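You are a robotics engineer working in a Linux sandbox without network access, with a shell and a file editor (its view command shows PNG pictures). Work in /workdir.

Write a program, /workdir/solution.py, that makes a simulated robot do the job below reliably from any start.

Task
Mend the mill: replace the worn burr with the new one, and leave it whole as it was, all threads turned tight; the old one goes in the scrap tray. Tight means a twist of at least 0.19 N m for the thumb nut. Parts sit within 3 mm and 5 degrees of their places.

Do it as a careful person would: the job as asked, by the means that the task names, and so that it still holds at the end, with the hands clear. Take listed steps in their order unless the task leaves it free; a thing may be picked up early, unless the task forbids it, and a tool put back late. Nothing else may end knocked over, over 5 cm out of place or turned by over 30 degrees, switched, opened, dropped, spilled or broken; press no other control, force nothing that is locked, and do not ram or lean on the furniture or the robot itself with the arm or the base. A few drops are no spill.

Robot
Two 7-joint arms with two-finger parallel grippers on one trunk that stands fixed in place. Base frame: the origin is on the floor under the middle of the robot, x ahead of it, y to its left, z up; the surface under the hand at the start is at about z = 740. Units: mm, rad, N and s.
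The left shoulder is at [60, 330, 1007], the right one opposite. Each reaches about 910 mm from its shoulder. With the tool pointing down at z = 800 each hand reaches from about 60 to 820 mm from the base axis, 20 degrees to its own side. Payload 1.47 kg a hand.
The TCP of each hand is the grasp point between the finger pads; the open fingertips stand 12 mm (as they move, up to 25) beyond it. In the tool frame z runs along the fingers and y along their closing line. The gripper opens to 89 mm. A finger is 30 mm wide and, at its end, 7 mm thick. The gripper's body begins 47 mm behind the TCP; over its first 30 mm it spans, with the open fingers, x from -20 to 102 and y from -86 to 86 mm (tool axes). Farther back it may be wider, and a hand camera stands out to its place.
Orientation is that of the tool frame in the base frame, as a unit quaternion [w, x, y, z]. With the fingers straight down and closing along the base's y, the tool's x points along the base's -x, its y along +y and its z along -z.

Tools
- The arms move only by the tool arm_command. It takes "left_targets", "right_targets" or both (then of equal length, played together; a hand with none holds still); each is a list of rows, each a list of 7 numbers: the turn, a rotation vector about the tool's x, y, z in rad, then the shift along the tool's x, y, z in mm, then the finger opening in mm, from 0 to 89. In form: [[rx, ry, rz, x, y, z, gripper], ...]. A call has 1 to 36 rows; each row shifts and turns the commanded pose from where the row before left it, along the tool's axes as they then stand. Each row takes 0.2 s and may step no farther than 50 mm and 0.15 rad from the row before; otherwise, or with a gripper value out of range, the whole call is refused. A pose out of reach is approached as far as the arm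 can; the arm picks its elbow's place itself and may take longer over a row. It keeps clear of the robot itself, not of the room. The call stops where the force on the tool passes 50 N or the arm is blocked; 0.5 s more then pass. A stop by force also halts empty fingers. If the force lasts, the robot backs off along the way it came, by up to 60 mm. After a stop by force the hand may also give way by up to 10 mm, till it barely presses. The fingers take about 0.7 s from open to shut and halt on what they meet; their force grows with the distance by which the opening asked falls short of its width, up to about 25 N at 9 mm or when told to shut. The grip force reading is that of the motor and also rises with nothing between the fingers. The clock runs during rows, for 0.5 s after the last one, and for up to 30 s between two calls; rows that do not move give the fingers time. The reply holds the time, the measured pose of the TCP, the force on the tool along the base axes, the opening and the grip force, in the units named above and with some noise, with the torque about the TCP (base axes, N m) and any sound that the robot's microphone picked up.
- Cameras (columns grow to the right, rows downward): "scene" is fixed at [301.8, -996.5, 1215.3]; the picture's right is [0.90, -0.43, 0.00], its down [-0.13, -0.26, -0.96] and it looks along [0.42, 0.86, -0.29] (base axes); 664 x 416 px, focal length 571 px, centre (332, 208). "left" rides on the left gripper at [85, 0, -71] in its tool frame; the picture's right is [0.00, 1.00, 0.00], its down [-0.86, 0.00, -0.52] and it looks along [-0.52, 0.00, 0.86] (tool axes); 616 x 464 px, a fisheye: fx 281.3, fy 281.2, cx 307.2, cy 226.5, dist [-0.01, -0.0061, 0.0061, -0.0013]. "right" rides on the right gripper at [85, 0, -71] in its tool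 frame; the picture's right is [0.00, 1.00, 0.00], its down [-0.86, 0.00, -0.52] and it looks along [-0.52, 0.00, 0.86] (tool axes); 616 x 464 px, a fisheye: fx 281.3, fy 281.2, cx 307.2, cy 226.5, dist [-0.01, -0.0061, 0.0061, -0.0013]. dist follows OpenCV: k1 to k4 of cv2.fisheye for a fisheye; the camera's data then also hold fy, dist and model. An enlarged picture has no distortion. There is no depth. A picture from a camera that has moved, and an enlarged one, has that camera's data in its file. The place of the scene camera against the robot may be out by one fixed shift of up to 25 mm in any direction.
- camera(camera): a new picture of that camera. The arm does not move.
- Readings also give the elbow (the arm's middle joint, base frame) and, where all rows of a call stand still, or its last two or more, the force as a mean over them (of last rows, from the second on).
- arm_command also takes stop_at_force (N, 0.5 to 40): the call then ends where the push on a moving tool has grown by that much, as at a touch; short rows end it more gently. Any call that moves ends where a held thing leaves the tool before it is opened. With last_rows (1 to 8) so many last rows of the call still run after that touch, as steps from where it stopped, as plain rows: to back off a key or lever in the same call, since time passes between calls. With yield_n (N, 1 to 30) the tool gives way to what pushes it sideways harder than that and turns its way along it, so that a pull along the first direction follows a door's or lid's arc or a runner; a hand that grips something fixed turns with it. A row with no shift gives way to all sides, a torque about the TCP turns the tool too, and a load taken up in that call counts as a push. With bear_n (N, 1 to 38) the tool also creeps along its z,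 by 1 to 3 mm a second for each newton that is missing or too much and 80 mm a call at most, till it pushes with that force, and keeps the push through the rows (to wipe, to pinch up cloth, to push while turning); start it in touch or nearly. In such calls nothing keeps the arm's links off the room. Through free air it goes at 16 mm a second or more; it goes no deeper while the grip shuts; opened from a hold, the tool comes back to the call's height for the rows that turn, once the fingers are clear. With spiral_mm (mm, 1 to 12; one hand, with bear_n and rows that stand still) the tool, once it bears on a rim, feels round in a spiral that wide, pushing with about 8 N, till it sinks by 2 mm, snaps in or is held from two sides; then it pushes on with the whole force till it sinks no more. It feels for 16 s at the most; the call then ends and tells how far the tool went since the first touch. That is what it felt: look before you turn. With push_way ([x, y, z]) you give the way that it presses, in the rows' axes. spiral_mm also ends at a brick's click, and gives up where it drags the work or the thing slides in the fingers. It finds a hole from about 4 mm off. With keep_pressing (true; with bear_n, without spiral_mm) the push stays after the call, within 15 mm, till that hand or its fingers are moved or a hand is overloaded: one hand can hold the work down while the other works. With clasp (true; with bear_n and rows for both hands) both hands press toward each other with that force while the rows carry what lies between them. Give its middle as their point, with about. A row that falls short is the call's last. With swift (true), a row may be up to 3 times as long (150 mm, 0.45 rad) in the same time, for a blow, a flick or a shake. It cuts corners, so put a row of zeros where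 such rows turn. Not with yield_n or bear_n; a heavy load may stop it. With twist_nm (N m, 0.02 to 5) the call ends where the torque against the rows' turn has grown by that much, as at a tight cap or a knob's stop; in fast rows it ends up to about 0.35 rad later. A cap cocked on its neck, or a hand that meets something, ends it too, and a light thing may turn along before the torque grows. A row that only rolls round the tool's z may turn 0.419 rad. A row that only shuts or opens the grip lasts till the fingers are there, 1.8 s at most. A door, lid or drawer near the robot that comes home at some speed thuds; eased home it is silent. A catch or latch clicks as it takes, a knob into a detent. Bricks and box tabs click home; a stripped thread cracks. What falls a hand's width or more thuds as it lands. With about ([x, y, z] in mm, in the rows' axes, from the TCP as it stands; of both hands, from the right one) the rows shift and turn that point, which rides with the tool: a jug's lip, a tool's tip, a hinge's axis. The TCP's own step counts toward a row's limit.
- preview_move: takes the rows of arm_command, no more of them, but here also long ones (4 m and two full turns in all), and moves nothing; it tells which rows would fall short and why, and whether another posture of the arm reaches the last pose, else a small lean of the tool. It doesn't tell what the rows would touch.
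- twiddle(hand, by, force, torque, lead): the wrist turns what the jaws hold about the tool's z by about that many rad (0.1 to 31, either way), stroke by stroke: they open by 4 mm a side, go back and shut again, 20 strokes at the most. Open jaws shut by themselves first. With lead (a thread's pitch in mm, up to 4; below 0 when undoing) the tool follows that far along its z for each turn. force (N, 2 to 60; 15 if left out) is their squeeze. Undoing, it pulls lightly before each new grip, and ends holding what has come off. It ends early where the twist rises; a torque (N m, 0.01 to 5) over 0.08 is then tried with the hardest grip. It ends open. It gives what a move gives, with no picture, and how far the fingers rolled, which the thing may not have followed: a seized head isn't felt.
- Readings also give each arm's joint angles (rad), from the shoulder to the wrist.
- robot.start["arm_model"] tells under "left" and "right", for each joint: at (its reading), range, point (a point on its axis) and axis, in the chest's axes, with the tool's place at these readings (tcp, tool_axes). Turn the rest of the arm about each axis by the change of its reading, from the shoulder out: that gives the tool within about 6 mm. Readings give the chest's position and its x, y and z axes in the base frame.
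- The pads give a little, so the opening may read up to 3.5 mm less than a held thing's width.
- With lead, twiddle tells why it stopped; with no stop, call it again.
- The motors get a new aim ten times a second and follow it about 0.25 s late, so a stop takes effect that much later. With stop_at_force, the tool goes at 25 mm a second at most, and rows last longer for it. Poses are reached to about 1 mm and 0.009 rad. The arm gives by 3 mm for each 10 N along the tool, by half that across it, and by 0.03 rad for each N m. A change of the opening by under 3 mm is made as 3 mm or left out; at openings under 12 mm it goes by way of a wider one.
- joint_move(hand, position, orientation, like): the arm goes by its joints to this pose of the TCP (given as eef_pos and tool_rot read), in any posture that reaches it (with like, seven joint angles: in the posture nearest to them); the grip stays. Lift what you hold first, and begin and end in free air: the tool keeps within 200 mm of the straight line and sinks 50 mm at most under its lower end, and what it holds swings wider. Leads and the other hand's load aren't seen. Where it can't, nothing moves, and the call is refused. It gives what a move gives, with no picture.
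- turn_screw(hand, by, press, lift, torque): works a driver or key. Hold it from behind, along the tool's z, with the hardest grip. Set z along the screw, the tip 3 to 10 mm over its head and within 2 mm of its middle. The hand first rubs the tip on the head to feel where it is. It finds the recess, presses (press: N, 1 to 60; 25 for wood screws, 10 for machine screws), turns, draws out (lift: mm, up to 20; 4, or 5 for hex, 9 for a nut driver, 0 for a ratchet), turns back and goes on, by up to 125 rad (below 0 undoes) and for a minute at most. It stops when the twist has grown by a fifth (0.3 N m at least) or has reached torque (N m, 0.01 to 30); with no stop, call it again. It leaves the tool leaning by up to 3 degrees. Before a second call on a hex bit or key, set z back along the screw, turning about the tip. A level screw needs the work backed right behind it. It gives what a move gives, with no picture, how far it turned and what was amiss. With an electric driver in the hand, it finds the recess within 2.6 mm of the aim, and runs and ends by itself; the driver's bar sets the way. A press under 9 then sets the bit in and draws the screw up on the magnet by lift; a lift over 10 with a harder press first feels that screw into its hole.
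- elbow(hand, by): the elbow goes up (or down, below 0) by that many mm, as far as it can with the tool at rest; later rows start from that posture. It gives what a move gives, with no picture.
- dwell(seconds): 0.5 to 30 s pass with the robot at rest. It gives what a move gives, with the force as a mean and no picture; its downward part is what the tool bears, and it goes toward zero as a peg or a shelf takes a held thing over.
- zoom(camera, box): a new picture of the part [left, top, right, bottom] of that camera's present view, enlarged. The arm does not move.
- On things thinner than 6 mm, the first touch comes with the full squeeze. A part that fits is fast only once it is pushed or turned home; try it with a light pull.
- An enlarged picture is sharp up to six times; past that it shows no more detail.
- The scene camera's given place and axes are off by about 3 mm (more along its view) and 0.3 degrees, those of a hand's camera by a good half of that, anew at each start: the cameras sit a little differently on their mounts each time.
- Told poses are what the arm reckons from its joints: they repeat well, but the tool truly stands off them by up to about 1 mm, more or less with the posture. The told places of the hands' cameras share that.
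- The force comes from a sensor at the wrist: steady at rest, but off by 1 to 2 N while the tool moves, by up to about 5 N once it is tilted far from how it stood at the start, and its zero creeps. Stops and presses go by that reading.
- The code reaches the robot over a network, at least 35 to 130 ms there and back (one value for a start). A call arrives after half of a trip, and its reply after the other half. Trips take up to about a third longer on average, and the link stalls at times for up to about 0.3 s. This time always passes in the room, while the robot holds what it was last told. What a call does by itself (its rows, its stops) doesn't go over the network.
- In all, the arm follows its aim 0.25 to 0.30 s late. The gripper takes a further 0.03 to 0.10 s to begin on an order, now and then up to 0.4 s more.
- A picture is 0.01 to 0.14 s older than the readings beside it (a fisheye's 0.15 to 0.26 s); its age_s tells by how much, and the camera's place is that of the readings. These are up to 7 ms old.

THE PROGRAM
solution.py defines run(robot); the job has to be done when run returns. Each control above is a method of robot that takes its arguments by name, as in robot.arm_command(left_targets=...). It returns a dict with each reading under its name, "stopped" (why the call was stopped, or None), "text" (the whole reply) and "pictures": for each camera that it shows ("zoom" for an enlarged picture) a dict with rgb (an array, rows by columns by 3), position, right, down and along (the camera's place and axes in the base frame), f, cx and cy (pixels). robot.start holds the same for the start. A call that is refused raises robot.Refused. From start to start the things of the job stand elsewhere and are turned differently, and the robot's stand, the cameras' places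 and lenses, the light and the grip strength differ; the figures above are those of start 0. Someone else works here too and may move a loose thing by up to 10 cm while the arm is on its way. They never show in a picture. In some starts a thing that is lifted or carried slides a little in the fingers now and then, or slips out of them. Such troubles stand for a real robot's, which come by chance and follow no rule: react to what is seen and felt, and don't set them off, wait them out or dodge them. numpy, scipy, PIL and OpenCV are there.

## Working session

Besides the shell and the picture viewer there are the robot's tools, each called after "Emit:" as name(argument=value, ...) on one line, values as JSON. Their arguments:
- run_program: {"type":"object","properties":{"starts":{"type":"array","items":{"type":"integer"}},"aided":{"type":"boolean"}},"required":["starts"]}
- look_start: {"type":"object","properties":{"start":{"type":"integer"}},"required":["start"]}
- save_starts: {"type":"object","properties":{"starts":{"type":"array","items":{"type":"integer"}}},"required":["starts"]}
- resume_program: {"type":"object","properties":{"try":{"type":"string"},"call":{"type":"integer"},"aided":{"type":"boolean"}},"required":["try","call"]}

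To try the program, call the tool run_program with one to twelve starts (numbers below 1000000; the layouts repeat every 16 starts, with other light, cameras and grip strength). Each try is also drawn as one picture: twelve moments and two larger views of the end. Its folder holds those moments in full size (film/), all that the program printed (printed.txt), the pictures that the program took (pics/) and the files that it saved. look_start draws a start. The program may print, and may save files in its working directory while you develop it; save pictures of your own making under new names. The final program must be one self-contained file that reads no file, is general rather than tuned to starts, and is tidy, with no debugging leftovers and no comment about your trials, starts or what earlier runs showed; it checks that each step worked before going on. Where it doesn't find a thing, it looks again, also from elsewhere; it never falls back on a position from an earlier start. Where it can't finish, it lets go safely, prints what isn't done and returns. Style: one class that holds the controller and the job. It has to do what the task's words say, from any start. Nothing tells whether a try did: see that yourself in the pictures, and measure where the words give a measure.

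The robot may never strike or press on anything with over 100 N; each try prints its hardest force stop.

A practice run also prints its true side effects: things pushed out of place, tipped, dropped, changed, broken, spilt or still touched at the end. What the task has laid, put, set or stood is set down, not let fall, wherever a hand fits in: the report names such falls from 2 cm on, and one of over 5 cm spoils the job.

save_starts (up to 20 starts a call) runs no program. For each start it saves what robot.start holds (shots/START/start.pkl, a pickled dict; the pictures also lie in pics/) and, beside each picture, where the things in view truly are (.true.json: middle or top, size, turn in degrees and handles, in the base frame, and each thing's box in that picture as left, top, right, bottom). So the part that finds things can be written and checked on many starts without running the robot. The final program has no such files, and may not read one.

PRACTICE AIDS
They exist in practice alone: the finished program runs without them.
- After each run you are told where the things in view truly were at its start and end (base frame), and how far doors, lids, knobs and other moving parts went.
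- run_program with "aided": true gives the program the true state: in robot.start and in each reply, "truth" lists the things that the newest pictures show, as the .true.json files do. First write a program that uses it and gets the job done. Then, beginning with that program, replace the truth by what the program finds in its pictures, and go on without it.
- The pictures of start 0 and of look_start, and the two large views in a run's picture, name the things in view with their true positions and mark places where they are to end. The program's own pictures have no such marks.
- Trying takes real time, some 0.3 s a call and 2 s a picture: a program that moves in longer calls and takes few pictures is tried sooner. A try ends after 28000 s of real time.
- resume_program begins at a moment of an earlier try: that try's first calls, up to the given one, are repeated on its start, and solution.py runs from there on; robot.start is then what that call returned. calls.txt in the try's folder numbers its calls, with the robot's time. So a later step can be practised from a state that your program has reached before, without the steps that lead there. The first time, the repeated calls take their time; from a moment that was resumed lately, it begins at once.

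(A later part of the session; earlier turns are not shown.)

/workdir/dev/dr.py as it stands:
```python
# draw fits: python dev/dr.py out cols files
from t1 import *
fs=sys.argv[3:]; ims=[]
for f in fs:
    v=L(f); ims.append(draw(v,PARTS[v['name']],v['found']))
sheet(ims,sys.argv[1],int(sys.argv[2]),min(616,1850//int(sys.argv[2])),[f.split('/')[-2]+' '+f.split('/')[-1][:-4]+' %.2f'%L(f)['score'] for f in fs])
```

```bash
cd /workdir; echo == 52; awk '($1>243 && $1<450)' runs/035_start52/log.txt | grep -v -E "find_around|tray|could_lie" | cut -c1-185 | head -22; echo == 59; awk '($1>357 && $1<520)' runs/035_start59/log.txt | grep -v -E "find_around|tray" | cut -c1-185 | head -22; echo == 70; grep -B6 -A8 "something is in" runs/035_start70/log.txt | cut -c1-200
```

```text
== 52
 244.2 MOVED worn burr [509.0, 23.0, 758.0] -> [521.  28. 757.] -83.0 107
 248.0    22 find worn burr span 3 score 0.42 at [449.9 -76.2 740. ] tilt 0 d [0. 0. 0.] [0. 0. 0.] cerr [ -71.1 -104.2    6. ] tilt 107 alt 0:0.42 110:0.22
 248.0    23 find worn burr span 3 score 0.18 at [460.1  14.4 755.8] tilt 96 d [ 4.6 -2.5 -0.1] [-3.4 -5.8 -0.7] cerr [-39.1  -6.6  -3.4] tilt 107 alt 0:-0.01 100:0.18 110:0.17
 260.4    25 find worn burr span 3 score 0.40 at [452.2 -76.  740. ] tilt 0 d [0.  0.1 0. ] [0. 0. 0.] cerr [ -68.8 -104.     6. ] tilt 107 alt 0:0.40 110:0.25
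 260.4    26 find worn burr span 3 score 0.68 at [497.1  26.2 764.6] tilt 107 d [0. 0. 0.] [ 0. -0.  0.] cerr [-2.   0.7  0.9] tilt 107 alt 0:0.21 110:0.68
 260.4 PLAN worn burr right heading -174 lean 30 twist -0.54 rel 137
 279.6    27 find worn burr span 3 score 0.89 at [495.9  24.6 763.5] tilt 106 d [ 0.2 -0.   0.1] [-0.1 -0.3 -0. ] cerr [-3.1 -0.9  0.3] tilt 107 alt 0:0.28 110:0.89
 279.6 PLAN worn burr right heading -174 lean 30 twist -0.54 rel 136
 288.1 RECOVER r p [510.3  26.4 801.1] ln 30 tw -0.56 F [0.7 0.4 0.7] T -0.04 o 36.8 q [ 0.8  0.4 -0.1  2.1 -1.   0.3  1.5]
 297.7    29 find worn burr span 3 score 0.42 at [451.4 -77.2 740. ] tilt 0 d [0.2 0.  0. ] [0. 0. 0.] cerr [ -68.6 -105.2    6. ] tilt 107 alt 0:0.42 110:0.24
 297.7    30 find worn burr span 3 score 0.66 at [496.3  25.9 764.6] tilt 107 d [-0.2 -0.2 -0.2] [-0.3  0.3 -0.1] cerr [-1.8  0.4  0.9] tilt 107 alt 0:0.20 110:0.66
 311.5 PLAN worn burr left heading -174 lean 30 twist 0.68 rel 137
 317.9    31 find worn burr span 3 score 0.79 at [498.5  27.2 762.3] tilt 104 d [-0.1 -0.   0. ] [0.1 0.1 0. ] cerr [ 0.6  1.9 -0.3] tilt 107 alt 0:0.30 100:0.79 110:0.81
 317.9 PLAN worn burr left heading -173 lean 30 twist 0.69 rel 134
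 327.3 RECOVER l p [517.9  29.7 792.4] ln 30 tw 0.69 F [ 0.1 -0.1 -0.2] T 0.04 o 36.8 q [ 0.5  0.4  0.2  2.2 -1.2  0.4  1.8]
 339.0    33 find worn burr span 3 score 0.42 at [451.2 -75.8 740. ] tilt 0 d [0.  0.3 0. ] [0. 0. 0.] cerr [ -67.8 -104.8    6. ] tilt 107 alt 0:0.42 110:0.23
 339.0    34 find worn burr span 3 score 0.67 at [494.3  27.3 763.2] tilt 105 d [-0.  -0.3  0. ] [-0.5  0.1 -0.1] cerr [-2.6  0.4  0.2] tilt 107 alt 0:0.23 110:0.67
 339.0 PLAN worn burr right heading -175 lean 30 twist -0.56 rel 135
 358.4    35 find worn burr span 3 score 0.88 at [493.9  26.2 763.3] tilt 105 d [-0.   0.1  0.1] [0.2 0.  0. ] cerr [-3.  -1.1  0.2] tilt 107 alt 0:0.30 110:0.88
 358.4 PLAN worn burr right heading -176 lean 30 twist -0.58 rel 135
 367.8 RECOVER r p [513.4  27.9 792.5] ln 30 tw -0.59 F [1.  0.5 0.1] T -0.04 o 36.8 q [ 0.8  0.5 -0.2  2.1 -1.   0.3  1.5]
 377.6    37 find worn burr span 3 score 0.42 at [451.  -76.9 740. ] tilt 0 d [-0.1 -0.2  0. ] [0. 0. 0.] cerr [ -66.  -104.9    6. ] tilt 107 alt 0:0.42 110:0.22
== 59
 358.3 MOVED new burr [647.0, -211.0, 762.0] -> [ 642. -191.  757.] -119.0 107
 362.5    35 find new burr span 3 score 0.35 at [ 653.5 -350.9  740. ] tilt 0 d [ 0.2 -0.1  0. ] [0. 0. 0.] cerr [  11.5 -159.9    6. ] tilt 107 alt 0:0.35 110:0.45
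 362.5    could_lie new burr [ 653.5 -350.9] False 315
 362.5    36 find new burr span 3 score 0.10 at [ 665.7 -206.9  756.5] tilt 96 d [ 3.5 -6.   3. ] [-10.9  -5.3  -2.2] cerr [ 42.7 -28.6  -3.1] tilt 107 alt 0:0.08 100:0.10 110:0.11
 375.8    38 find new burr span 3 score 0.48 at [513.8 -98.6 740. ] tilt 0 d [-0. -0. -0.] [ 0.  0. -0.] cerr [-128.2   92.4    6. ] tilt 107 alt 0:0.48 110:0.38
 375.8    could_lie new burr [513.8 -98.6] False 316
 375.8    39 find new burr span 3 score 0.45 at [ 661.8 -196.8  763.8] tilt 106 d [ 0.4  0.1 -0. ] [ 0.2 -0.5  0. ] cerr [-1.2  1.   0.5] tilt 107 alt 0:0.21 110:0.46
 375.8 PLAN new burr right heading 162 lean 30 twist -0.58 rel -76
 396.4    40 find new burr span 3 score 0.55 at [ 661.6 -196.9  764. ] tilt 106 d [-0.6 -0.1 -0.2] [-0.1  0.8 -0. ] cerr [-1.5  0.6  0.6] tilt 107 alt 0:0.26 110:0.55
 396.4 PLAN new burr right heading 163 lean 30 twist -0.56 rel -76
 406.6 RECOVER r p [ 607.9 -180.4  773. ] ln 30 tw -0.56 F [-0.4  0.7 -0.2] T -0.06 o 36.8 q [ 0.5  0.5 -0.3  2.1 -1.   0.2  1.6]
 416.9    42 find new burr span 3 score 0.29 at [633.8 -64.1 740. ] tilt 0 d [ 0.  -0.1  0. ] [0. 0. 0.] cerr [ -8.2 126.9   6. ] tilt 107 alt 0:0.29 110:0.36
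 416.9    could_lie new burr [633.8 -64.1] False 117
 416.9    43 find new burr span 3 score 0.51 at [ 662.1 -196.7  765.4] tilt 108 d [-0.5 -0.1 -0.3] [-0.2  0.7 -0.1] cerr [-0.8  0.8  1.3] tilt 107 alt 0:0.22 110:0.51
 431.1 PLAN new burr left heading 163 lean 30 twist 0.45 rel -78
 439.5    44 find new burr span 3 score 0.52 at [ 664.3 -197.7  766.5] tilt 110 d [-4.   0.4 -1. ] [3.6 5.5 0.9] cerr [ 1.7 -0.3  1.8] tilt 107 alt 0:0.27 100:0.52 110:0.46
 439.5 RECOVER l p [ 584.5 -172.2  818.3] ln 30 tw 0.47 F [-0.5  0.8 -0.3] T -0.04 o 51.5 q [ 0.9  0.8 -0.1  1.5 -0.5  0.4  0.9]
 456.2    46 find new burr span 3 score 0.28 at [634.1 -63.6 740. ] tilt 0 d [0.1 0.1 0. ] [0. 0. 0.] cerr [ -7.9 127.4   6. ] tilt 107 alt 0:0.28 110:0.36
 456.2    could_lie new burr [634.1 -63.6] False 117
 456.2    47 find new burr span 3 score 0.50 at [ 662.2 -196.3  764.7] tilt 107 d [-1.9 -0.5 -0.5] [-0.4  2.7 -0.1] cerr [-0.8  1.1  0.9] tilt 107 alt 0:0.21 100:0.50 110:0.50
 469.3 PLAN new burr left heading 163 lean 30 twist 0.45 rel -77
 477.7    48 find new burr span 3 score 0.53 at [ 664.5 -197.8  764. ] tilt 106 d [-2.5  0.1 -0.9] [0.3 3.4 0.1] cerr [ 1.4 -0.2  0.5] tilt 107 alt 0:0.26 100:0.53 110:0.48
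== 70
 202.3    24 find hopper span 8 score 0.85 at [631.4 -60.7 809. ] tilt 0 d [ 0.3 -0.   0. ] [ 0.  0. -0.] err [ 1.4 -0.7  0. ] yaw -90.0 tilt 0
 202.3 PLAN hopper right heading -170 lean -0 twist -0.20 rel -0
 213.8 TOOK hopper r p [ 639.1 -105.7  982.2] ln -0 tw -0.19 F [ 0.1  0.4 -3.2] T 0.0 o 7.2 q [-0.2  0.6  0.5  1.4  0.4  1.2 -0.1]
 226.3    25 inspect_hold hopper span 8 score 0.87 at [450.4 121.6 765.2] tilt 1 d [ 1.4  0.4 -0.6] [-0.2 -1.  -0. ] err [ 1.4 -0.4  0.2] yaw -90.0 tilt 1
 229.1 SLID hopper [ -0.2 -15.7  52. ] [ -1.9 -15.6  69.4] tilt 2 [446.0, 135.0, 771.0] r p [457.2  80.4 815.2] ln 1 tw -0.62 F [-0.3  0.7 -1. ] T -0.02 o 7.2 q [ 0.   0.5  0.7  2.1  0.7  0.4 -0.2]
 229.1 LOWER hopper [450. 125. 740.] left 14.9 stop r p [457.2  80.4 815.2] ln 1 tw -0.62 F [-0.3  0.7 -1. ] T -0.02 o 7.2 q [ 0.   0.5  0.7  2.1  0.7  0.4 -0.2]  err [  4. -10.   1.] yaw -97.0 tilt 2
Trying again: something is in the way under the hopper.
 229.1 RECOVER r p [457.2  80.4 815.2] ln 1 tw -0.62 F [-0.3  0.7 -1. ] T -0.02 o 7.2 q [ 0.   0.5  0.7  2.1  0.7  0.4 -0.2]
 230.7 SLID hopper [ -1.9 -15.6  69.4] [ 0.1 -9.5 71.6] tilt 8 [448.0, 132.0, 781.0] r p [456.6  80.6 831. ] ln 1 tw -0.62 F [-0.2  0.4 -3.2] T -0.03 o 7.2 q [ 0.   0.5  0.7  2.1  0.7  0.4 -0.2]
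 235.2    26 inspect_hold hopper span 8 score 0.61 at [330.1  46.1 749.6] tilt 11 d [  3.6   4.7 -15.3] [  2.1 -11.2  -0. ] err [  5.1 -10.9  14.6] yaw -100.0 tilt 9
 236.7 SLID hopper [ 0.1 -9.5 71.6] [12.2 11.8 81.7] tilt 0 [332.0, 52.0, 770.0] r p [329.2  -4.7 831.1] ln 1 tw -0.70 F [-0.3  0.4 -0.2] T -0.04 o 0.0 q [-0.4  0.1  1.   2.6  1.5  0.7 -0.9]
 236.7 STOP stopped in row 2 (right hand): the held thing left the tool; the commanded pose is now the measured one r p [329.2  -4.7 831.1] ln 1 tw -0.70 F [-0.3  0.4 -0.2] T -0.04 o 0.0 q [-0.4  0.1 
 238.3 SLID hopper [12.2 11.8 81.7] [11.8  2.8 74. ] tilt 0 [332.0, 52.0, 770.0] r p [329.7  -4.4 819.3] ln 0 tw -0.70 F [0.1 0.3 0.2] T -0.01 o 0.0 q [-0.4  0.2  1.   2.6  1.5  0.7 -0.9]
Setting down: the hopper is not in the fingers.
 249.6    27 find_around hopper span 130 score 0.96 at [333.2  50.8 740. ] tilt 0 d [-1.   8.6  0. ] [ 0.  0. -0.] err [ 1.2 -1.2  0. ] yaw -109.0 tilt 0
```

```bash
cd /workdir/dev; python dr.py ../pics/s1.png 3 $(ls ../runs/035_start52/*_find_wornburr.pkl | sort -V | sed -n '2,4p') $(ls ../runs/035_start59/*_find_newburr.pkl | sort -V | sed -n '6,8p')
```

```text
(no output)
```

```bash
cd /workdir && ls && cat src/head.py
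```

```text
dev
log.txt
mk.sh
mki.sh
pics
runs
shots
show.py
solution.py
src
src_v1
start0
"""Mends a hand mill: takes it apart, swaps the worn burr for the new one and builds it up again.

Poses are 4 x 4 matrices in the base frame (mm, rad). A part's pose lies at the middle of its foot, with z
along its bore. Parts are found, on the table and in the fingers, by fitting their edges to the hand cameras'
pictures. A LookupError means that a part is not where it should be, and the step is tried again;
a RuntimeError ends the job.
"""
from dataclasses import dataclass, replace
from itertools import product

import cv2
import numpy as np
from scipy.optimize import least_squares
from scipy.spatial.transform import Rotation

TABLE = 740.0
ABOVE_MILL = TABLE + 183
LOOKOUT = TABLE + 300
GRID = np.dstack([*np.mgrid[150:1050:5, -750:750:5], np.full((180, 300), TABLE)])
SIDE = {'left': 1, 'right': -1}
FINGERTIP = 25                  # how far the fingers end beyond the TCP
STROKE = 2.0                    # the wrist's roll to either side in turning the nut
LEANS = np.radians([-20, 62])   # how far the hand can lean, toward its camera's side, close over the table
PITCH = 1.0                     # of the nut's thread
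THREAD_START = 6.0              # the height over its seat at which the nut meets the thread
STACK = ('worn burr', 'hopper', 'crank', 'thumb nut')

# Colours as log(R/G) and log(G/B) against the table's, each with its tolerance.
BARE = (0.0, 0.0, 0.11, 0.15)
BRASS = (0.24, 0.88, 0.22, 0.40)
BROWN = (0.31, 0.12, 0.16, 0.22)
STEEL = (-0.04, -0.07, 0.16, 0.25)
RED = (0.68, -0.08, 0.27, 0.20)


@dataclass
class Part:
    """The shape and look of a thing, and how it is held."""
    colour: tuple
    posts: list                 # upright cylinders that enclose it: x, radius, height
    patch: list = ()            # points that show the colour
    rings: list = ()            # round edges seen from above: radius, height, half arc (below 0: far side), lobes
    lines: list = ()            # straight edges
    brim: tuple = (0, 0)        # radius and height of a top that hides the edges under it
    bodies: list = ()           # its round bodies: x, and the corners (radius, height) of a cut, anticlockwise
    spin: float = 0.0           # how far it can turn about its bore before it looks the same
    seat: float = 0.0           # the height of its foot on the mill
    play: tuple = (0.5, 0.5, 8, 0, 0)       # how far it may shift and tilt there
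    slack: tuple = (9, 1.5, 9, 0, 0.35)     # how far it may shift and tilt in the fingers
    pinch: tuple = (0, 0, 0)    # where the pads meet it
    depth: float = 0.0          # how far beyond the TCP that is
    roll: float = 0.0           # the hand's sideways lean
    heading: float = np.pi / 2  # the hand's usual yaw, toward its own side
    leans: tuple = (0,)         # the forward leans of the hand that the hold allows, in degrees
    gap: float = 48             # the opening that leaves it in view
    width: tuple = (20, 28)     # the opening in a good hold
    rests: list = ()            # the turns in which it can lie after a fall, in degrees
    handle: tuple = (0, 0, 0)   # where the pads meet it then
    heart: tuple = (0, 0, 0)    # the middle of what shows its colour

    @property
    def snug(self):
        """The opening in which the fingers go round it."""
        return self.width[1] + 11

    @property
    def extent(self):
        return max(x + radius for x, radius, _ in self.posts)


def cross(radius, height):
    return [(radius, 0, height), (-radius, 0, height), (0, radius, height), (0, -radius, height)]


BURR = dict(
    posts=[(0, 24, 46)], patch=[*cross(8, 46), (0, 0, 12)],
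    rings=[(5.35, 46, 180), (10.15, 46, 180), (11, 45, 90), (23.6, 1.5, 85)],
    bodies=[(0, [(5.35, 0), (23, 0), (24, 5.5), (12.8, 29.5), (11, 29.5), (11, 45.5), (5.35, 46)])],
    seat=65, play=(0.5, 0.5, 1, 0, 0), pinch=(0, 0, 39), depth=21, leans=(0, 10, 20, 30), gap=52, width=(17, 26),
    rests=[(0, 107, 0)], handle=(0, 0, 45), heart=(0, 0, 20))
ARM = dict(
    colour=BROWN, posts=[(0, 12, 14), (43, 20, 6), (86, 12, 38)], patch=[(86, 0, 14), (86, 0, 20), (86, 0, 26)],
    spin=np.pi, seat=143, pinch=(0, 0, 8))
ARM_EDGES = [((20, 7, 5.5), (72, 7, 5.5)), ((20, -7, 5.5), (72, -7, 5.5))]
PARTS = {
    'mill': Part(
        colour=BRASS, posts=[(0, 85, 10), (0, 62, 76), (0, 5, 169)], patch=cross(30, 119), pinch=(0, 0, 140),
        rings=[(46, 129, 180), (44.5, 129, 180), (44.5, 125.3, -70), (3.35, 174, 180), (12.2, 174, -100)]),
    'scrap tray': Part(colour=RED, posts=[(0, 85, 25)]),
    'thumb nut': Part(
        colour=BRASS, posts=[(0, 13, 17)], patch=cross(8, 15),
        rings=[(3.35, 17, 180), (12.12, 17, 180, 0.35), (12.6, 5.7, 70, 0.35)],
        bodies=[(0, [(3.35, 0), (8, 0), (8, 5), (12.7, 5.3), (12.7, 17), (3.35, 17)])],
        spin=0.3, seat=157, play=(0.5, 0.5, 12, 0, 0), pinch=(0, 0, 11), depth=16,
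        rests=[(0, 47, 0), (0, 90, 0), (0, 180, 0)], handle=(0, 0, 11), heart=(0, 0, 11)),
    'crank': Part(
        rings=[(4.9, 14, 125), (11.8, 14, 180), (11.8, 0.1, 70)], lines=[*ARM_EDGES, ((3.3, -2.8, 14), (3.3, 2.8, 14))],
        bodies=[(0, [(4.9, 0), (11.8, 0), (11.8, 14), (4.9, 14)]),
                (86, [(0, 6), (7, 6), (7.5, 13), (12, 24), (12, 33), (10.5, 36.5), (7, 38), (0, 38)])],
        play=(1.2, 1.2, 14, 0, 0.1), depth=18.5,
        rests=[(82, 0, 0), (-82, 0, 0)], handle=(86, 0, 27), heart=(86, 0, 27), **ARM),
    'crank arm': Part(lines=ARM_EDGES, play=(0, 0, 0, 0, 0), **ARM),
    'hopper': Part(
        colour=BRASS, posts=[(0, 46, 60)], patch=cross(30, 50), brim=(45.5, 60),
        rings=[(46, 60, 180), (44.5, 60, 180), (44.5, 56.3, -80), (46, 56, 60), (37, 8, 60), (37, 12, 90),
               (28, 14, 60)],
        bodies=[(0, [(25, 0), (29, 0), (29, 8), (37, 8), (37, 12), (28, 14), (46, 56), (46, 60), (44.5, 60)])],
        seat=69, play=(8, 8, 0, 0, 0), slack=(8, 8, 8, 0.2, 0.2), pinch=(0, 43, 58), depth=3,
        roll=np.radians(38), heading=np.radians(170), gap=26, width=(4, 13),
        rests=[(79, 0, 0), (180, 0, 0)], handle=(0, 0, 30), heart=(0, 0, 30)),
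    'worn burr': Part(colour=BROWN, **BURR),
    'new burr': Part(colour=STEEL, **BURR),
}
UPTURNED_HOPPER = replace(PARTS['hopper'], handle=(0, 0, 10), depth=5, roll=0.0, gap=89, width=(66, 78))


# Poses

inverse = np.linalg.inv
norm = np.linalg.norm


def frame(position=(0, 0, 0), turn=(0, 0, 0)):
    pose = np.eye(4)
    pose[:3, :3] = Rotation.from_rotvec(turn).as_matrix()
    pose[:3, 3] = position
    return pose


DOWN = frame(turn=(0, np.pi, 0))
BACK = frame((0, 0, -55))


def standing(xy, z, yaw=0.0):
    return frame((xy[0], xy[1], z), (0, 0, yaw))


def raised(pose, by):
    return frame((0, 0, by)) @ pose


def at_height(pose, z):
    return raised(pose, z - pose[2, 3])


def carried(pose, points):
    return np.asarray(points, float) @ pose[:3, :3].T + pose[:3, 3]


def apart(pose, other):
    return norm((pose - other)[:2, 3])


def turn_of(pose):
    return Rotation.from_matrix(pose[:3, :3]).as_rotvec()


def yaw_of(pose):
    return np.arctan2(-pose[0, 1], pose[1, 1])


def lean_of(tool):
    """How far the fingers lean from straight down toward the camera's side."""
    return np.arctan2(tool[2, 0], -tool[2, 2])


def wrapped(angle):
    return (angle + np.pi) % (2 * np.pi) - np.pi


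def tipped(place):
    return place[2, 2] < 0.94


def lying(place):
    return abs(place[2, 2]) < 0.94


def on_mill(place):
    return place[2, 3] > TABLE + 45 and not tipped(place)


# Shapes

def circle(radius, height, angle):
    return np.stack(np.broadcast_arrays(radius * np.cos(angle), radius * np.sin(angle), height), -1)


def line(start, end):
    """Points along a line, each with a close neighbour: shape (2, n, 3)."""
    run = np.subtract(end, start)
    shares = np.linspace(0, 1, int(4 + norm(run) / 4)) + [[0], [0.002]]
    return start + shares[..., None] * run


def skin(part):
    """Points all over a part."""
    angle = np.radians(np.arange(0, 360, 45))
    return np.vstack([circle(*corner, angle) + (x, 0, 0) for x, cut in part.bodies for corner in cut]
                     + [line(*ends)[0, ::4] for ends in part.lines])


def inside(part, points):
    """Which points lie within the round bodies of a part."""
    within = np.zeros(points.shape[:-1], bool)
    for x, cut in part.bodies:
        radius, z = np.hypot(points[..., 0] - x, points[..., 1]), points[..., 2]
        for (r0, z0), (r1, z1) in zip(cut, cut[1:] + cut[:1]):
            within ^= ((z0 > z) != (z1 > z)) & (radius + 0.1 < r0 + (r1 - r0) * (z - z0) / (z1 - z0 or 1))
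    return within


def resting(part, place, floor=TABLE):
    return raised(place, floor - carried(place, skin(part))[:, 2].min())


def resting_poses(part, xy):
    """The poses, in steps of 30 degrees, in which a part may have come to rest with its heart over a point."""
    for rest in [(0, 0, 0), *part.rests]:
        turned = frame(turn=np.radians(rest)) @ frame(np.negative(part.heart))
        for yaw in range(0, 360, 30 if lying(turned) or part.lines else 360):
            yield resting(part, standing(xy, 0, np.radians(yaw)) @ turned)


def level_axes(part, place):
    """Level axes at the point where a part is taken; a lying part's bore lies over their x."""
    *xy, z = carried(place, part.handle if tipped(place) else (0, 0, part.pinch[2]))
    return standing(xy, z, np.arctan2(place[1, 2], place[0, 2]) if lying(place) else yaw_of(place))


def hand_shape(opening):
    """Balls (x, y, z, radius) in the tool frame that stand for the fingers, the gripper's body and the wrist."""
    tips = [(x, side * (opening / 2 + 4), 20, 5) for x in (-10, 0, 10) for side in (-1, 1)]
    knuckles = [(0, side * (opening / 2 + 18), -30, 18) for side in (-1, 1)]
    body = [(x, y, z, 20) for z in (-67, -120, -180) for x in range(14 + z // 4, 100, 28) for y in (-50, -17, 17, 50)]
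    return np.array(tips + knuckles + body + [(0, 0, -250, 55)], float)


def part_shape(part):
    return np.pad(skin(part), ((0, 0), (0, 1)))


def placed(pose, balls):
    return np.column_stack([carried(pose, balls[:, :3]), balls[:, 3]])


def distances(balls, posts):
    """How far each ball lies beside, and how far above, each post (x, y, top, radius)."""
    beside = norm(balls[:, None, :2] - posts[:, :2], axis=-1) - balls[:, 3:] - posts[:, 3]
    return beside, balls[:, 2:3] - balls[:, 3:] - posts[:, 2]


def room(pose, balls, posts):
    return np.maximum(*distances(placed(pose, balls), posts)).min(initial=np.inf)


# Pictures

def camera_frame(picture):
    axes = Rotation.from_matrix(np.column_stack([picture['right'], picture['down'], picture['along']]))
    return frame(picture['position'], axes.as_rotvec())


def project(view, points):
    """The pixels at which a view shows these points."""
    x, y, z = np.moveaxis((points - view['pose'][:3, 3]) @ view['pose'][:3, :3], -1, 0)
    if view.get('model') == 'fisheye':
        radius = np.hypot(x, y)
        angle = np.arctan2(radius, z)
        scale = angle * np.polyval([*view['dist'][::-1], 1], angle ** 2) / np.maximum(radius, 1e-9)
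    else:
        scale = 1 / np.maximum(z, 1e-3)
    return np.stack([view['cx'] + view['f'] * x * scale, view['cy'] + view.get('fy', view['f']) * y * scale], -1)


def sample(image, pixels):
    return cv2.remap(image, pixels.astype(np.float32), None, cv2.INTER_LINEAR)


def tints(rgb):
    level = np.log(cv2.GaussianBlur(rgb, (0, 0), 1.2).astype(np.float32) + 6)
    return level[..., :2] - level[..., 1:]


def likeness(view, colour):
    """For each pixel, from 0 to 1, how well it has this colour."""
    off = (tints(view['rgb']) - view['table'] - colour[:2]) / colour[2:]
    return np.exp(-(off ** 2).sum(-1) ** 2).astype(np.float32)


def edge_field(view, blur):
    """The colour gradient as a doubled-angle vector with its strength, so that light and dark sides count alike."""
    image = cv2.GaussianBlur(np.log(view['rgb'].astype(np.float32) + 25), (0, 0), blur)
    gx, gy = cv2.Sobel(image, -1, 1, 0) * blur / 8, cv2.Sobel(image, -1, 0, 1) * blur / 8
    return np.dstack([(gx * gx - gy * gy).sum(2), (2 * gx * gy).sum(2), (gx * gx + gy * gy).sum(2)])


def across(field, normals):
    """The part of sampled edge strength that lies across these normals."""
    nx, ny = normals[..., 0], normals[..., 1]
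    return field[..., 0] * (nx * nx - ny * ny) + field[..., 1] * 2 * nx * ny


def showing(field, pixels, normals):
    """How clearly, up to 1, an edge shows across each normal."""
    found = sample(field, pixels)
    return across(found, normals) / (found[..., 2] + 0.025 ** 2)


def square(size):
    return np.ones((size, size), np.uint8)


def largest_region(mask, narrowest):
    """The largest connected region of a mask, without what is narrower than so many cells."""
    opened = cv2.morphologyEx(np.uint8(mask), cv2.MORPH_OPEN, square(narrowest))
    labels = cv2.connectedComponents(opened, connectivity=4)[1]
    return labels == 1 + np.bincount(labels.ravel(), minlength=2)[1:].argmax()


def bare_cells(view):
    """The cells of the table's grid that a view shows plain and in the table's colour."""
    pixels = project(view, GRID)
    plain = sample(edge_field(view, 1.2), pixels)[..., 2] < 0.03 ** 2
    lit = sample(view['rgb'], pixels).max(-1) > 60
    return cv2.medianBlur(np.uint8(plain & lit & (sample(likeness(view, BARE), pixels) > 0.5)), 5) > 0


def small_things(view, colour, once_bare):
    """The places of small things of this colour that lie where the table was once seen bare."""
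    bare, eye = bare_cells(view), view['pose'][:3, 3]
    coloured = (sample(likeness(view, colour), project(view, GRID)) > 0.3) & once_bare & ~bare
    count, labels = cv2.connectedComponents(cv2.morphologyEx(np.uint8(coloured), cv2.MORPH_CLOSE, square(3)))
    ground = largest_region(bare, 3)
    for blob in (np.uint8(labels == label) for label in range(1, count)):
        if 8 < blob.sum() < 400 and ground[cv2.dilate(blob, square(13)) > cv2.dilate(blob, square(7))].mean() > 0.3:
            shadow = GRID[blob > 0].mean(0)
            yield shadow + (eye - shadow) * 12 / (eye[2] - TABLE)


def top_edges(part, eye):
    """The round edges of an upright part that show from a point in its frame."""
    for radius, height, half, *lobe in part.rings:
        count = int(np.clip(np.sqrt(radius) * abs(half) / 18, 10, 48)) * (1 + len(lobe))
        angle = np.arctan2(eye[1], eye[0]) + np.pi * (half < 0) + np.radians(half) * np.linspace(-1, 1, count + 1)
        angle = (angle[1:] + angle[:-1]) / 2 + [[0], [0.01]]
        yield circle(radius + sum(lobe) * np.cos(18 * angle), height, angle)


def side_edges(part, eye):
    """The sharp corners and the silhouette of a part's round bodies, from any point in its frame."""
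    for x, cut in part.bodies:
        cut, toward, distance = np.array(cut, float), np.arctan2(eye[1], eye[0] - x), np.hypot(eye[1], eye[0] - x)
        runs = np.roll(cut, -1, 0) - cut
        normals = runs[:, ::-1] * [1, -1] / norm(runs, axis=1, keepdims=True)
        outward, needed = normals[:, 0] * distance, (normals * (cut - (0, eye[2]))).sum(1)
        for i, (radius, height) in enumerate(cut):
            angle = np.linspace(-np.pi, np.pi, int(8 * np.sqrt(radius)), endpoint=False)
            before, after = (outward[face] * np.cos(angle) > needed[face] for face in (i - 1, i))
            shown = (before != after) | before & (normals[i - 1] @ normals[i] < 0.6)
            yield circle(radius, height, toward + angle[shown] + [[0], [0.01]]) + (x, 0, 0)
            if abs(needed[i]) < outward[i] and runs[i, 1] > 3:
                for angle in toward + np.arccos(needed[i] / outward[i]) * np.array([-1, 1]):
                    yield line(*(circle(*cut[i] + share * runs[i], angle) + (x, 0, 0) for share in (0.15, 0.85)))


def outline(part, pose, view):
    """Points on those edges of a part that the view can show, each with a close neighbour: shape (2, n, 3)."""
    eye = carried(inverse(pose), view['pose'][:3, 3])
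    from_above = not tipped(pose) and eye[2] > np.hypot(*eye[:2]) / 2
    edges = top_edges if from_above else side_edges
    pairs = np.concatenate([*edges(part, eye), *(line(*ends) for ends in part.lines)], 1)
    points, rays = pairs[0], np.linspace(pairs[0], eye, 200)[1:]
    x, y, z = np.moveaxis(carried(inverse(view['tool']) @ pose, rays), -1, 0)
    y = abs(y) - view['opening'] / 2 - 1.5
    hidden = ((abs(x) < 13) & (z < 25) & (y > 0) & (y < 8 + (25 - z) / 2)).any(0)
    if from_above:
        radius, top = part.brim
        crossing = points + (eye - points) * (top - points[:, 2:]) / (eye[2] - points[:, 2:])
        hidden |= (points[:, 2] < top - 3.8) & (norm(crossing[:, :2], axis=1) < radius)
    else:
        hidden |= inside(part, rays).any(0)
    return pairs[:, ~hidden] if (~hidden).sum() > 20 else pairs


def shifted(points, axes, moves):
    """Points given in some axes, in the base frame after each small move (shift and turn) in those axes."""
    turns = Rotation.from_rotvec(moves[:, 3:]).as_matrix().transpose(0, 2, 1)
    return carried(axes, points[..., None, :, :] @ turns + moves[:, None, :3])


def traced(view, pairs):
    """Pixels and picture normals of pairs of neighbouring edge points."""
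    pixels, beside = project(view, pairs)
    normals = (beside - pixels)[..., ::-1] * [1, -1]
    return pixels, normals / (norm(normals, axis=-1, keepdims=True) + 1e-12)


def nearest_edges(field, pixels, normals, reach):
    """The strongest edge within reach of each pixel along its normal, and a weight for how clear it is."""
    steps = np.linspace(-reach, reach, 21)
    found = sample(field, pixels[:, None] + steps[:, None] * normals[:, None])
    strength = np.sqrt(np.maximum(0, across(found, normals[:, None])))
    before, here, after = strength[:, :-2], strength[:, 1:-1], strength[:, 2:]
    peaks = here * (here > before) * (here >= after)
    best = np.arange(len(pixels)), (peaks * np.exp(-(steps[1:-1] / reach) ** 2)).argmax(1)
    bend = np.minimum(before[best] - 2 * here[best] + after[best], -1e-9)
    offset = steps[1:-1][best[1]] + reach / 10 * np.clip((before[best] - after[best]) / (2 * bend), -0.5, 0.5)
    return pixels + offset[:, None] * normals, peaks[best] ** 2 / (found[:, 1:-1, 2][best] + 0.02 ** 2)


def fit_part(view, part, pose, span, axes=None):
    """Searches round a pose, by the span of three shifts and three turns in level axes, for the best fit of a part.

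    Gives that pose and its score: the share of the part's edges that show there, less if the colour is wrong.
    """
    span, axes = np.array(span, float), level_axes(part, pose) if axes is None else axes
    pairs, patch = (carried(inverse(axes) @ pose, points) for points in (outline(part, pose, view), part.patch))
    colour, random = likeness(view, part.colour), np.random.default_rng(0)
    scale = view['f'] / norm((axes - view['pose'])[:3, 3])
    fields = {blur: edge_field(view, max(0.9, blur * scale)) for blur in (1.4, 0.8, 0.4, 0.2)}
    probes = np.vstack([np.zeros(6), np.eye(6) * 1e-3])

    def score(moves, blur, every=1):
        edges = showing(fields[blur], *traced(view, shifted(pairs[:, ::every], axes, moves))).mean(1)
        tint = sample(colour, project(view, shifted(patch, axes, moves))).mean(1)
        return edges - np.maximum(0, 0.35 - tint)

    def settled(move, first):
        for blur, reach in ((0.8, 2.5), (0.4, 1.6), (0.4, 1.0), (0.2, 0.7), (0.2, 0.5), (0.2, 0.5))[first:]:
            pixels, normals = traced(view, shifted(pairs, axes, move + probes))
            found, weight = nearest_edges(fields[blur], pixels[0], normals[0], max(2.0, reach * scale))
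            miss = ((pixels - found) * normals[0]).sum(-1)
            weight = weight / np.hypot(1, miss[0] / max(1.0, blur * scale))
            slopes = (miss[1:] - miss[0]).T * 1e3 * span * weight[:, None]
            step = np.linalg.solve(slopes.T @ slopes + 4 * np.eye(6), slopes.T @ (miss[0] * weight))
            move = np.clip(move - span * step, -span, span)
        return move

    moves = random.uniform(-1, 1, (int(6000 + 1.5 * span[0] * span[1]), 6)) * span
    scores = np.concatenate([score(some, 1.4, 2) for some in np.array_split(moves, len(moves) // 3000)])
    close = moves[:4000] * random.uniform(0, 1, (4000, 1)) ** np.array([1, 1, 1, 1, 1, 0])
    seeds = [np.zeros(6), *close[np.argsort(-score(close, 0.4, 2))[:3]]]
    moves = np.repeat(moves[np.argsort(-scores)[:100]], 40, 0)
    moves = np.clip(moves + random.normal(size=moves.shape) * [1, 1, 1, 0.025, 0.025, 0.025], -span, span)
    moves[::2, 5] = random.uniform(-1, 1, len(moves) // 2) * span[5]
    moves = moves[np.argsort(-score(moves, 0.8, 2))]
    while len(moves) and len(seeds) < 22:
        seeds.append(moves[0])
        moves = moves[norm((moves - moves[0]) * [1, 1, 1, 30, 30, 30], axis=1) > 1.5]
    moves = np.array([settled(seed, first) for seed in seeds for first in (0, 3)])
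    scores = (score(moves, 0.2) + score(moves, 0.4)) / 2
    move = moves[scores.argmax()]
    return axes @ frame(move[:3], move[3:]) @ inverse(axes) @ pose, scores.max()


def weakest_side(view, part, pose):
    """The share of a part's edges that show in the direction in which the fewest do; low on mere straight lines."""
    pixels, normals = traced(view, carried(pose, outline(part, pose, view)))
    field = edge_field(view, max(0.9, 0.3 * view['f'] / norm((pose - view['pose'])[:3, 3])))
    weights = (normals @ circle(1, 0, np.radians(np.arange(0, 180, 15)))[:, :2].T) ** 2
    return (showing(field, pixels[None], normals) @ weights / weights.sum(0)).min()


def fit_at_rest(view, part, pose, span):
    """Fits a part that rests on the mill, or on the table within span of a pose."""
    play = part.play if on_mill(pose) else (span, span, 0, 0, 0.1 * lying(pose))
    pose, score = fit_part(view, part, pose, (*play, 0.27 if tipped(pose) else part.spin))
    return pose, min(score, weakest_side(view, part, pose) + 0.05) if lying(pose) else score


def best(fits):
    return max(fits, key=lambda fit: fit[1])


# Arms

def to_hold(name, place):
    """The part, as it is held when taken from this pose."""
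    return UPTURNED_HOPPER if name == 'hopper' and place[2, 2] < -0.9 else PARTS[name]


def grip_on(part, lean=0.0):
    """The tool's pose in the frame of an upright part."""
    return frame(part.pinch) @ DOWN @ frame(turn=(part.roll, lean, 0)) @ frame((0, 0, -part.depth))


def grips(part, place):
    """Tool poses that take a part. A tipped one is taken by its upper wall, or else across its bore."""
    axes = level_axes(part, place)
    x, y, z = axes[:3, 3]
    two_ways = lying(place) or part.lines
    headings = yaw_of(axes) + np.array([0, np.pi]) if two_ways else np.radians(np.arange(0, 360, 10))
    if not tipped(place):
        for heading, lean in product(headings, np.radians(part.leans)):
            yield standing((x, y), place[2, 3], heading) @ grip_on(part, lean)
    elif part.roll:
        for turn in np.linspace(-0.6, 0.6, 5):
            yield place @ frame(turn=(0, 0, turn)) @ grip_on(part)
    else:
        for heading, lean in product(headings, np.radians([-20, -10, 0, 15, 30])):
            back = max(5, FINGERTIP + (TABLE + 2 + 15 * abs(np.sin(lean)) - z) / np.cos(lean))
            yield standing((x, y), z, heading) @ DOWN @ frame(turn=(0, lean, 0)) @ frame((0, 0, -back))


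def overlean(hold):
    """How much farther than it can the hand would have to lean to stand its load upright."""
    return lean_of(hold) - np.clip(lean_of(hold), *LEANS)


def steps_along(way):
    return [inverse(here) @ there for here, there in zip(way, way[1:])]


def from_shoulder(hand, pose):
    return pose[:3, 3] - (60, SIDE[hand] * 330, 1007)


def bearing(hand, pose):
    x, y, _ = from_shoulder(hand, pose)
    return np.arctan2(y, x)


def heading_of(tool):
    return yaw_of(tool @ DOWN)


def twist_of(hand, tool):
    """How far the hand is rolled from the middle of its wrist's range."""
    return wrapped(heading_of(tool) - bearing(hand, tool) - np.pi)


def overreach(hand, tool):
    """By how much the arm is too short for a pose; below 0 it reaches."""
    offset, along = from_shoulder(hand, tool), tool[:3, 2]
    outward = np.cross((offset[1], -offset[0], 0), along)
    return norm(offset - 247 * along - 76 * outward / norm(outward)) - 638


def strain(hand, tool):
    """A cost for a pose that is too far, too near, across the trunk or at the end of the wrist's roll."""
    return (10 * max(0, overreach(hand, tool)) + 3 * max(0, 300 - norm(from_shoulder(hand, tool)[:2]))
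            + 1500 * max(0, -SIDE[hand] * bearing(hand, tool) - 1.05)
            + 200 * max(0, abs(twist_of(hand, tool)) - 2) + 2000 * max(0, abs(twist_of(hand, tool)) - 2.4))


def within_reach(hand, tool, stretch=0):
    """The pose, drawn toward the shoulder as far as the arm needs."""
    while (excess := overreach(hand, tool) - stretch) > 0:
        tool = frame(from_shoulder(hand, tool) * (-1, -1, 0) * (excess + 0.1) / 1500) @ tool
    return tool


def straight_way(hand, start, end, step):
    """Poses from start to end, rolling the way round that the wrist allows, and bent only to keep within reach."""
    swing = bearing(hand, end) + twist_of(hand, end) - bearing(hand, start) - twist_of(hand, start)
    lean = turn_of(inverse(start) @ frame(turn=(0, 0, -swing)) @ end)
    count = int(max(norm((end - start)[:3, 3]) / step, (abs(swing) + norm(lean)) / 0.145)) + 1
    poses = [start]
    for share in np.linspace(0, 1, count + 1)[1:]:
        pose = frame(turn=(0, 0, swing * share)) @ start @ frame(turn=lean * share)
        pose[:3, 3] = (start + share * (end - start))[:3, 3]
        poses.append(within_reach(hand, pose, 5))
    return poses
```

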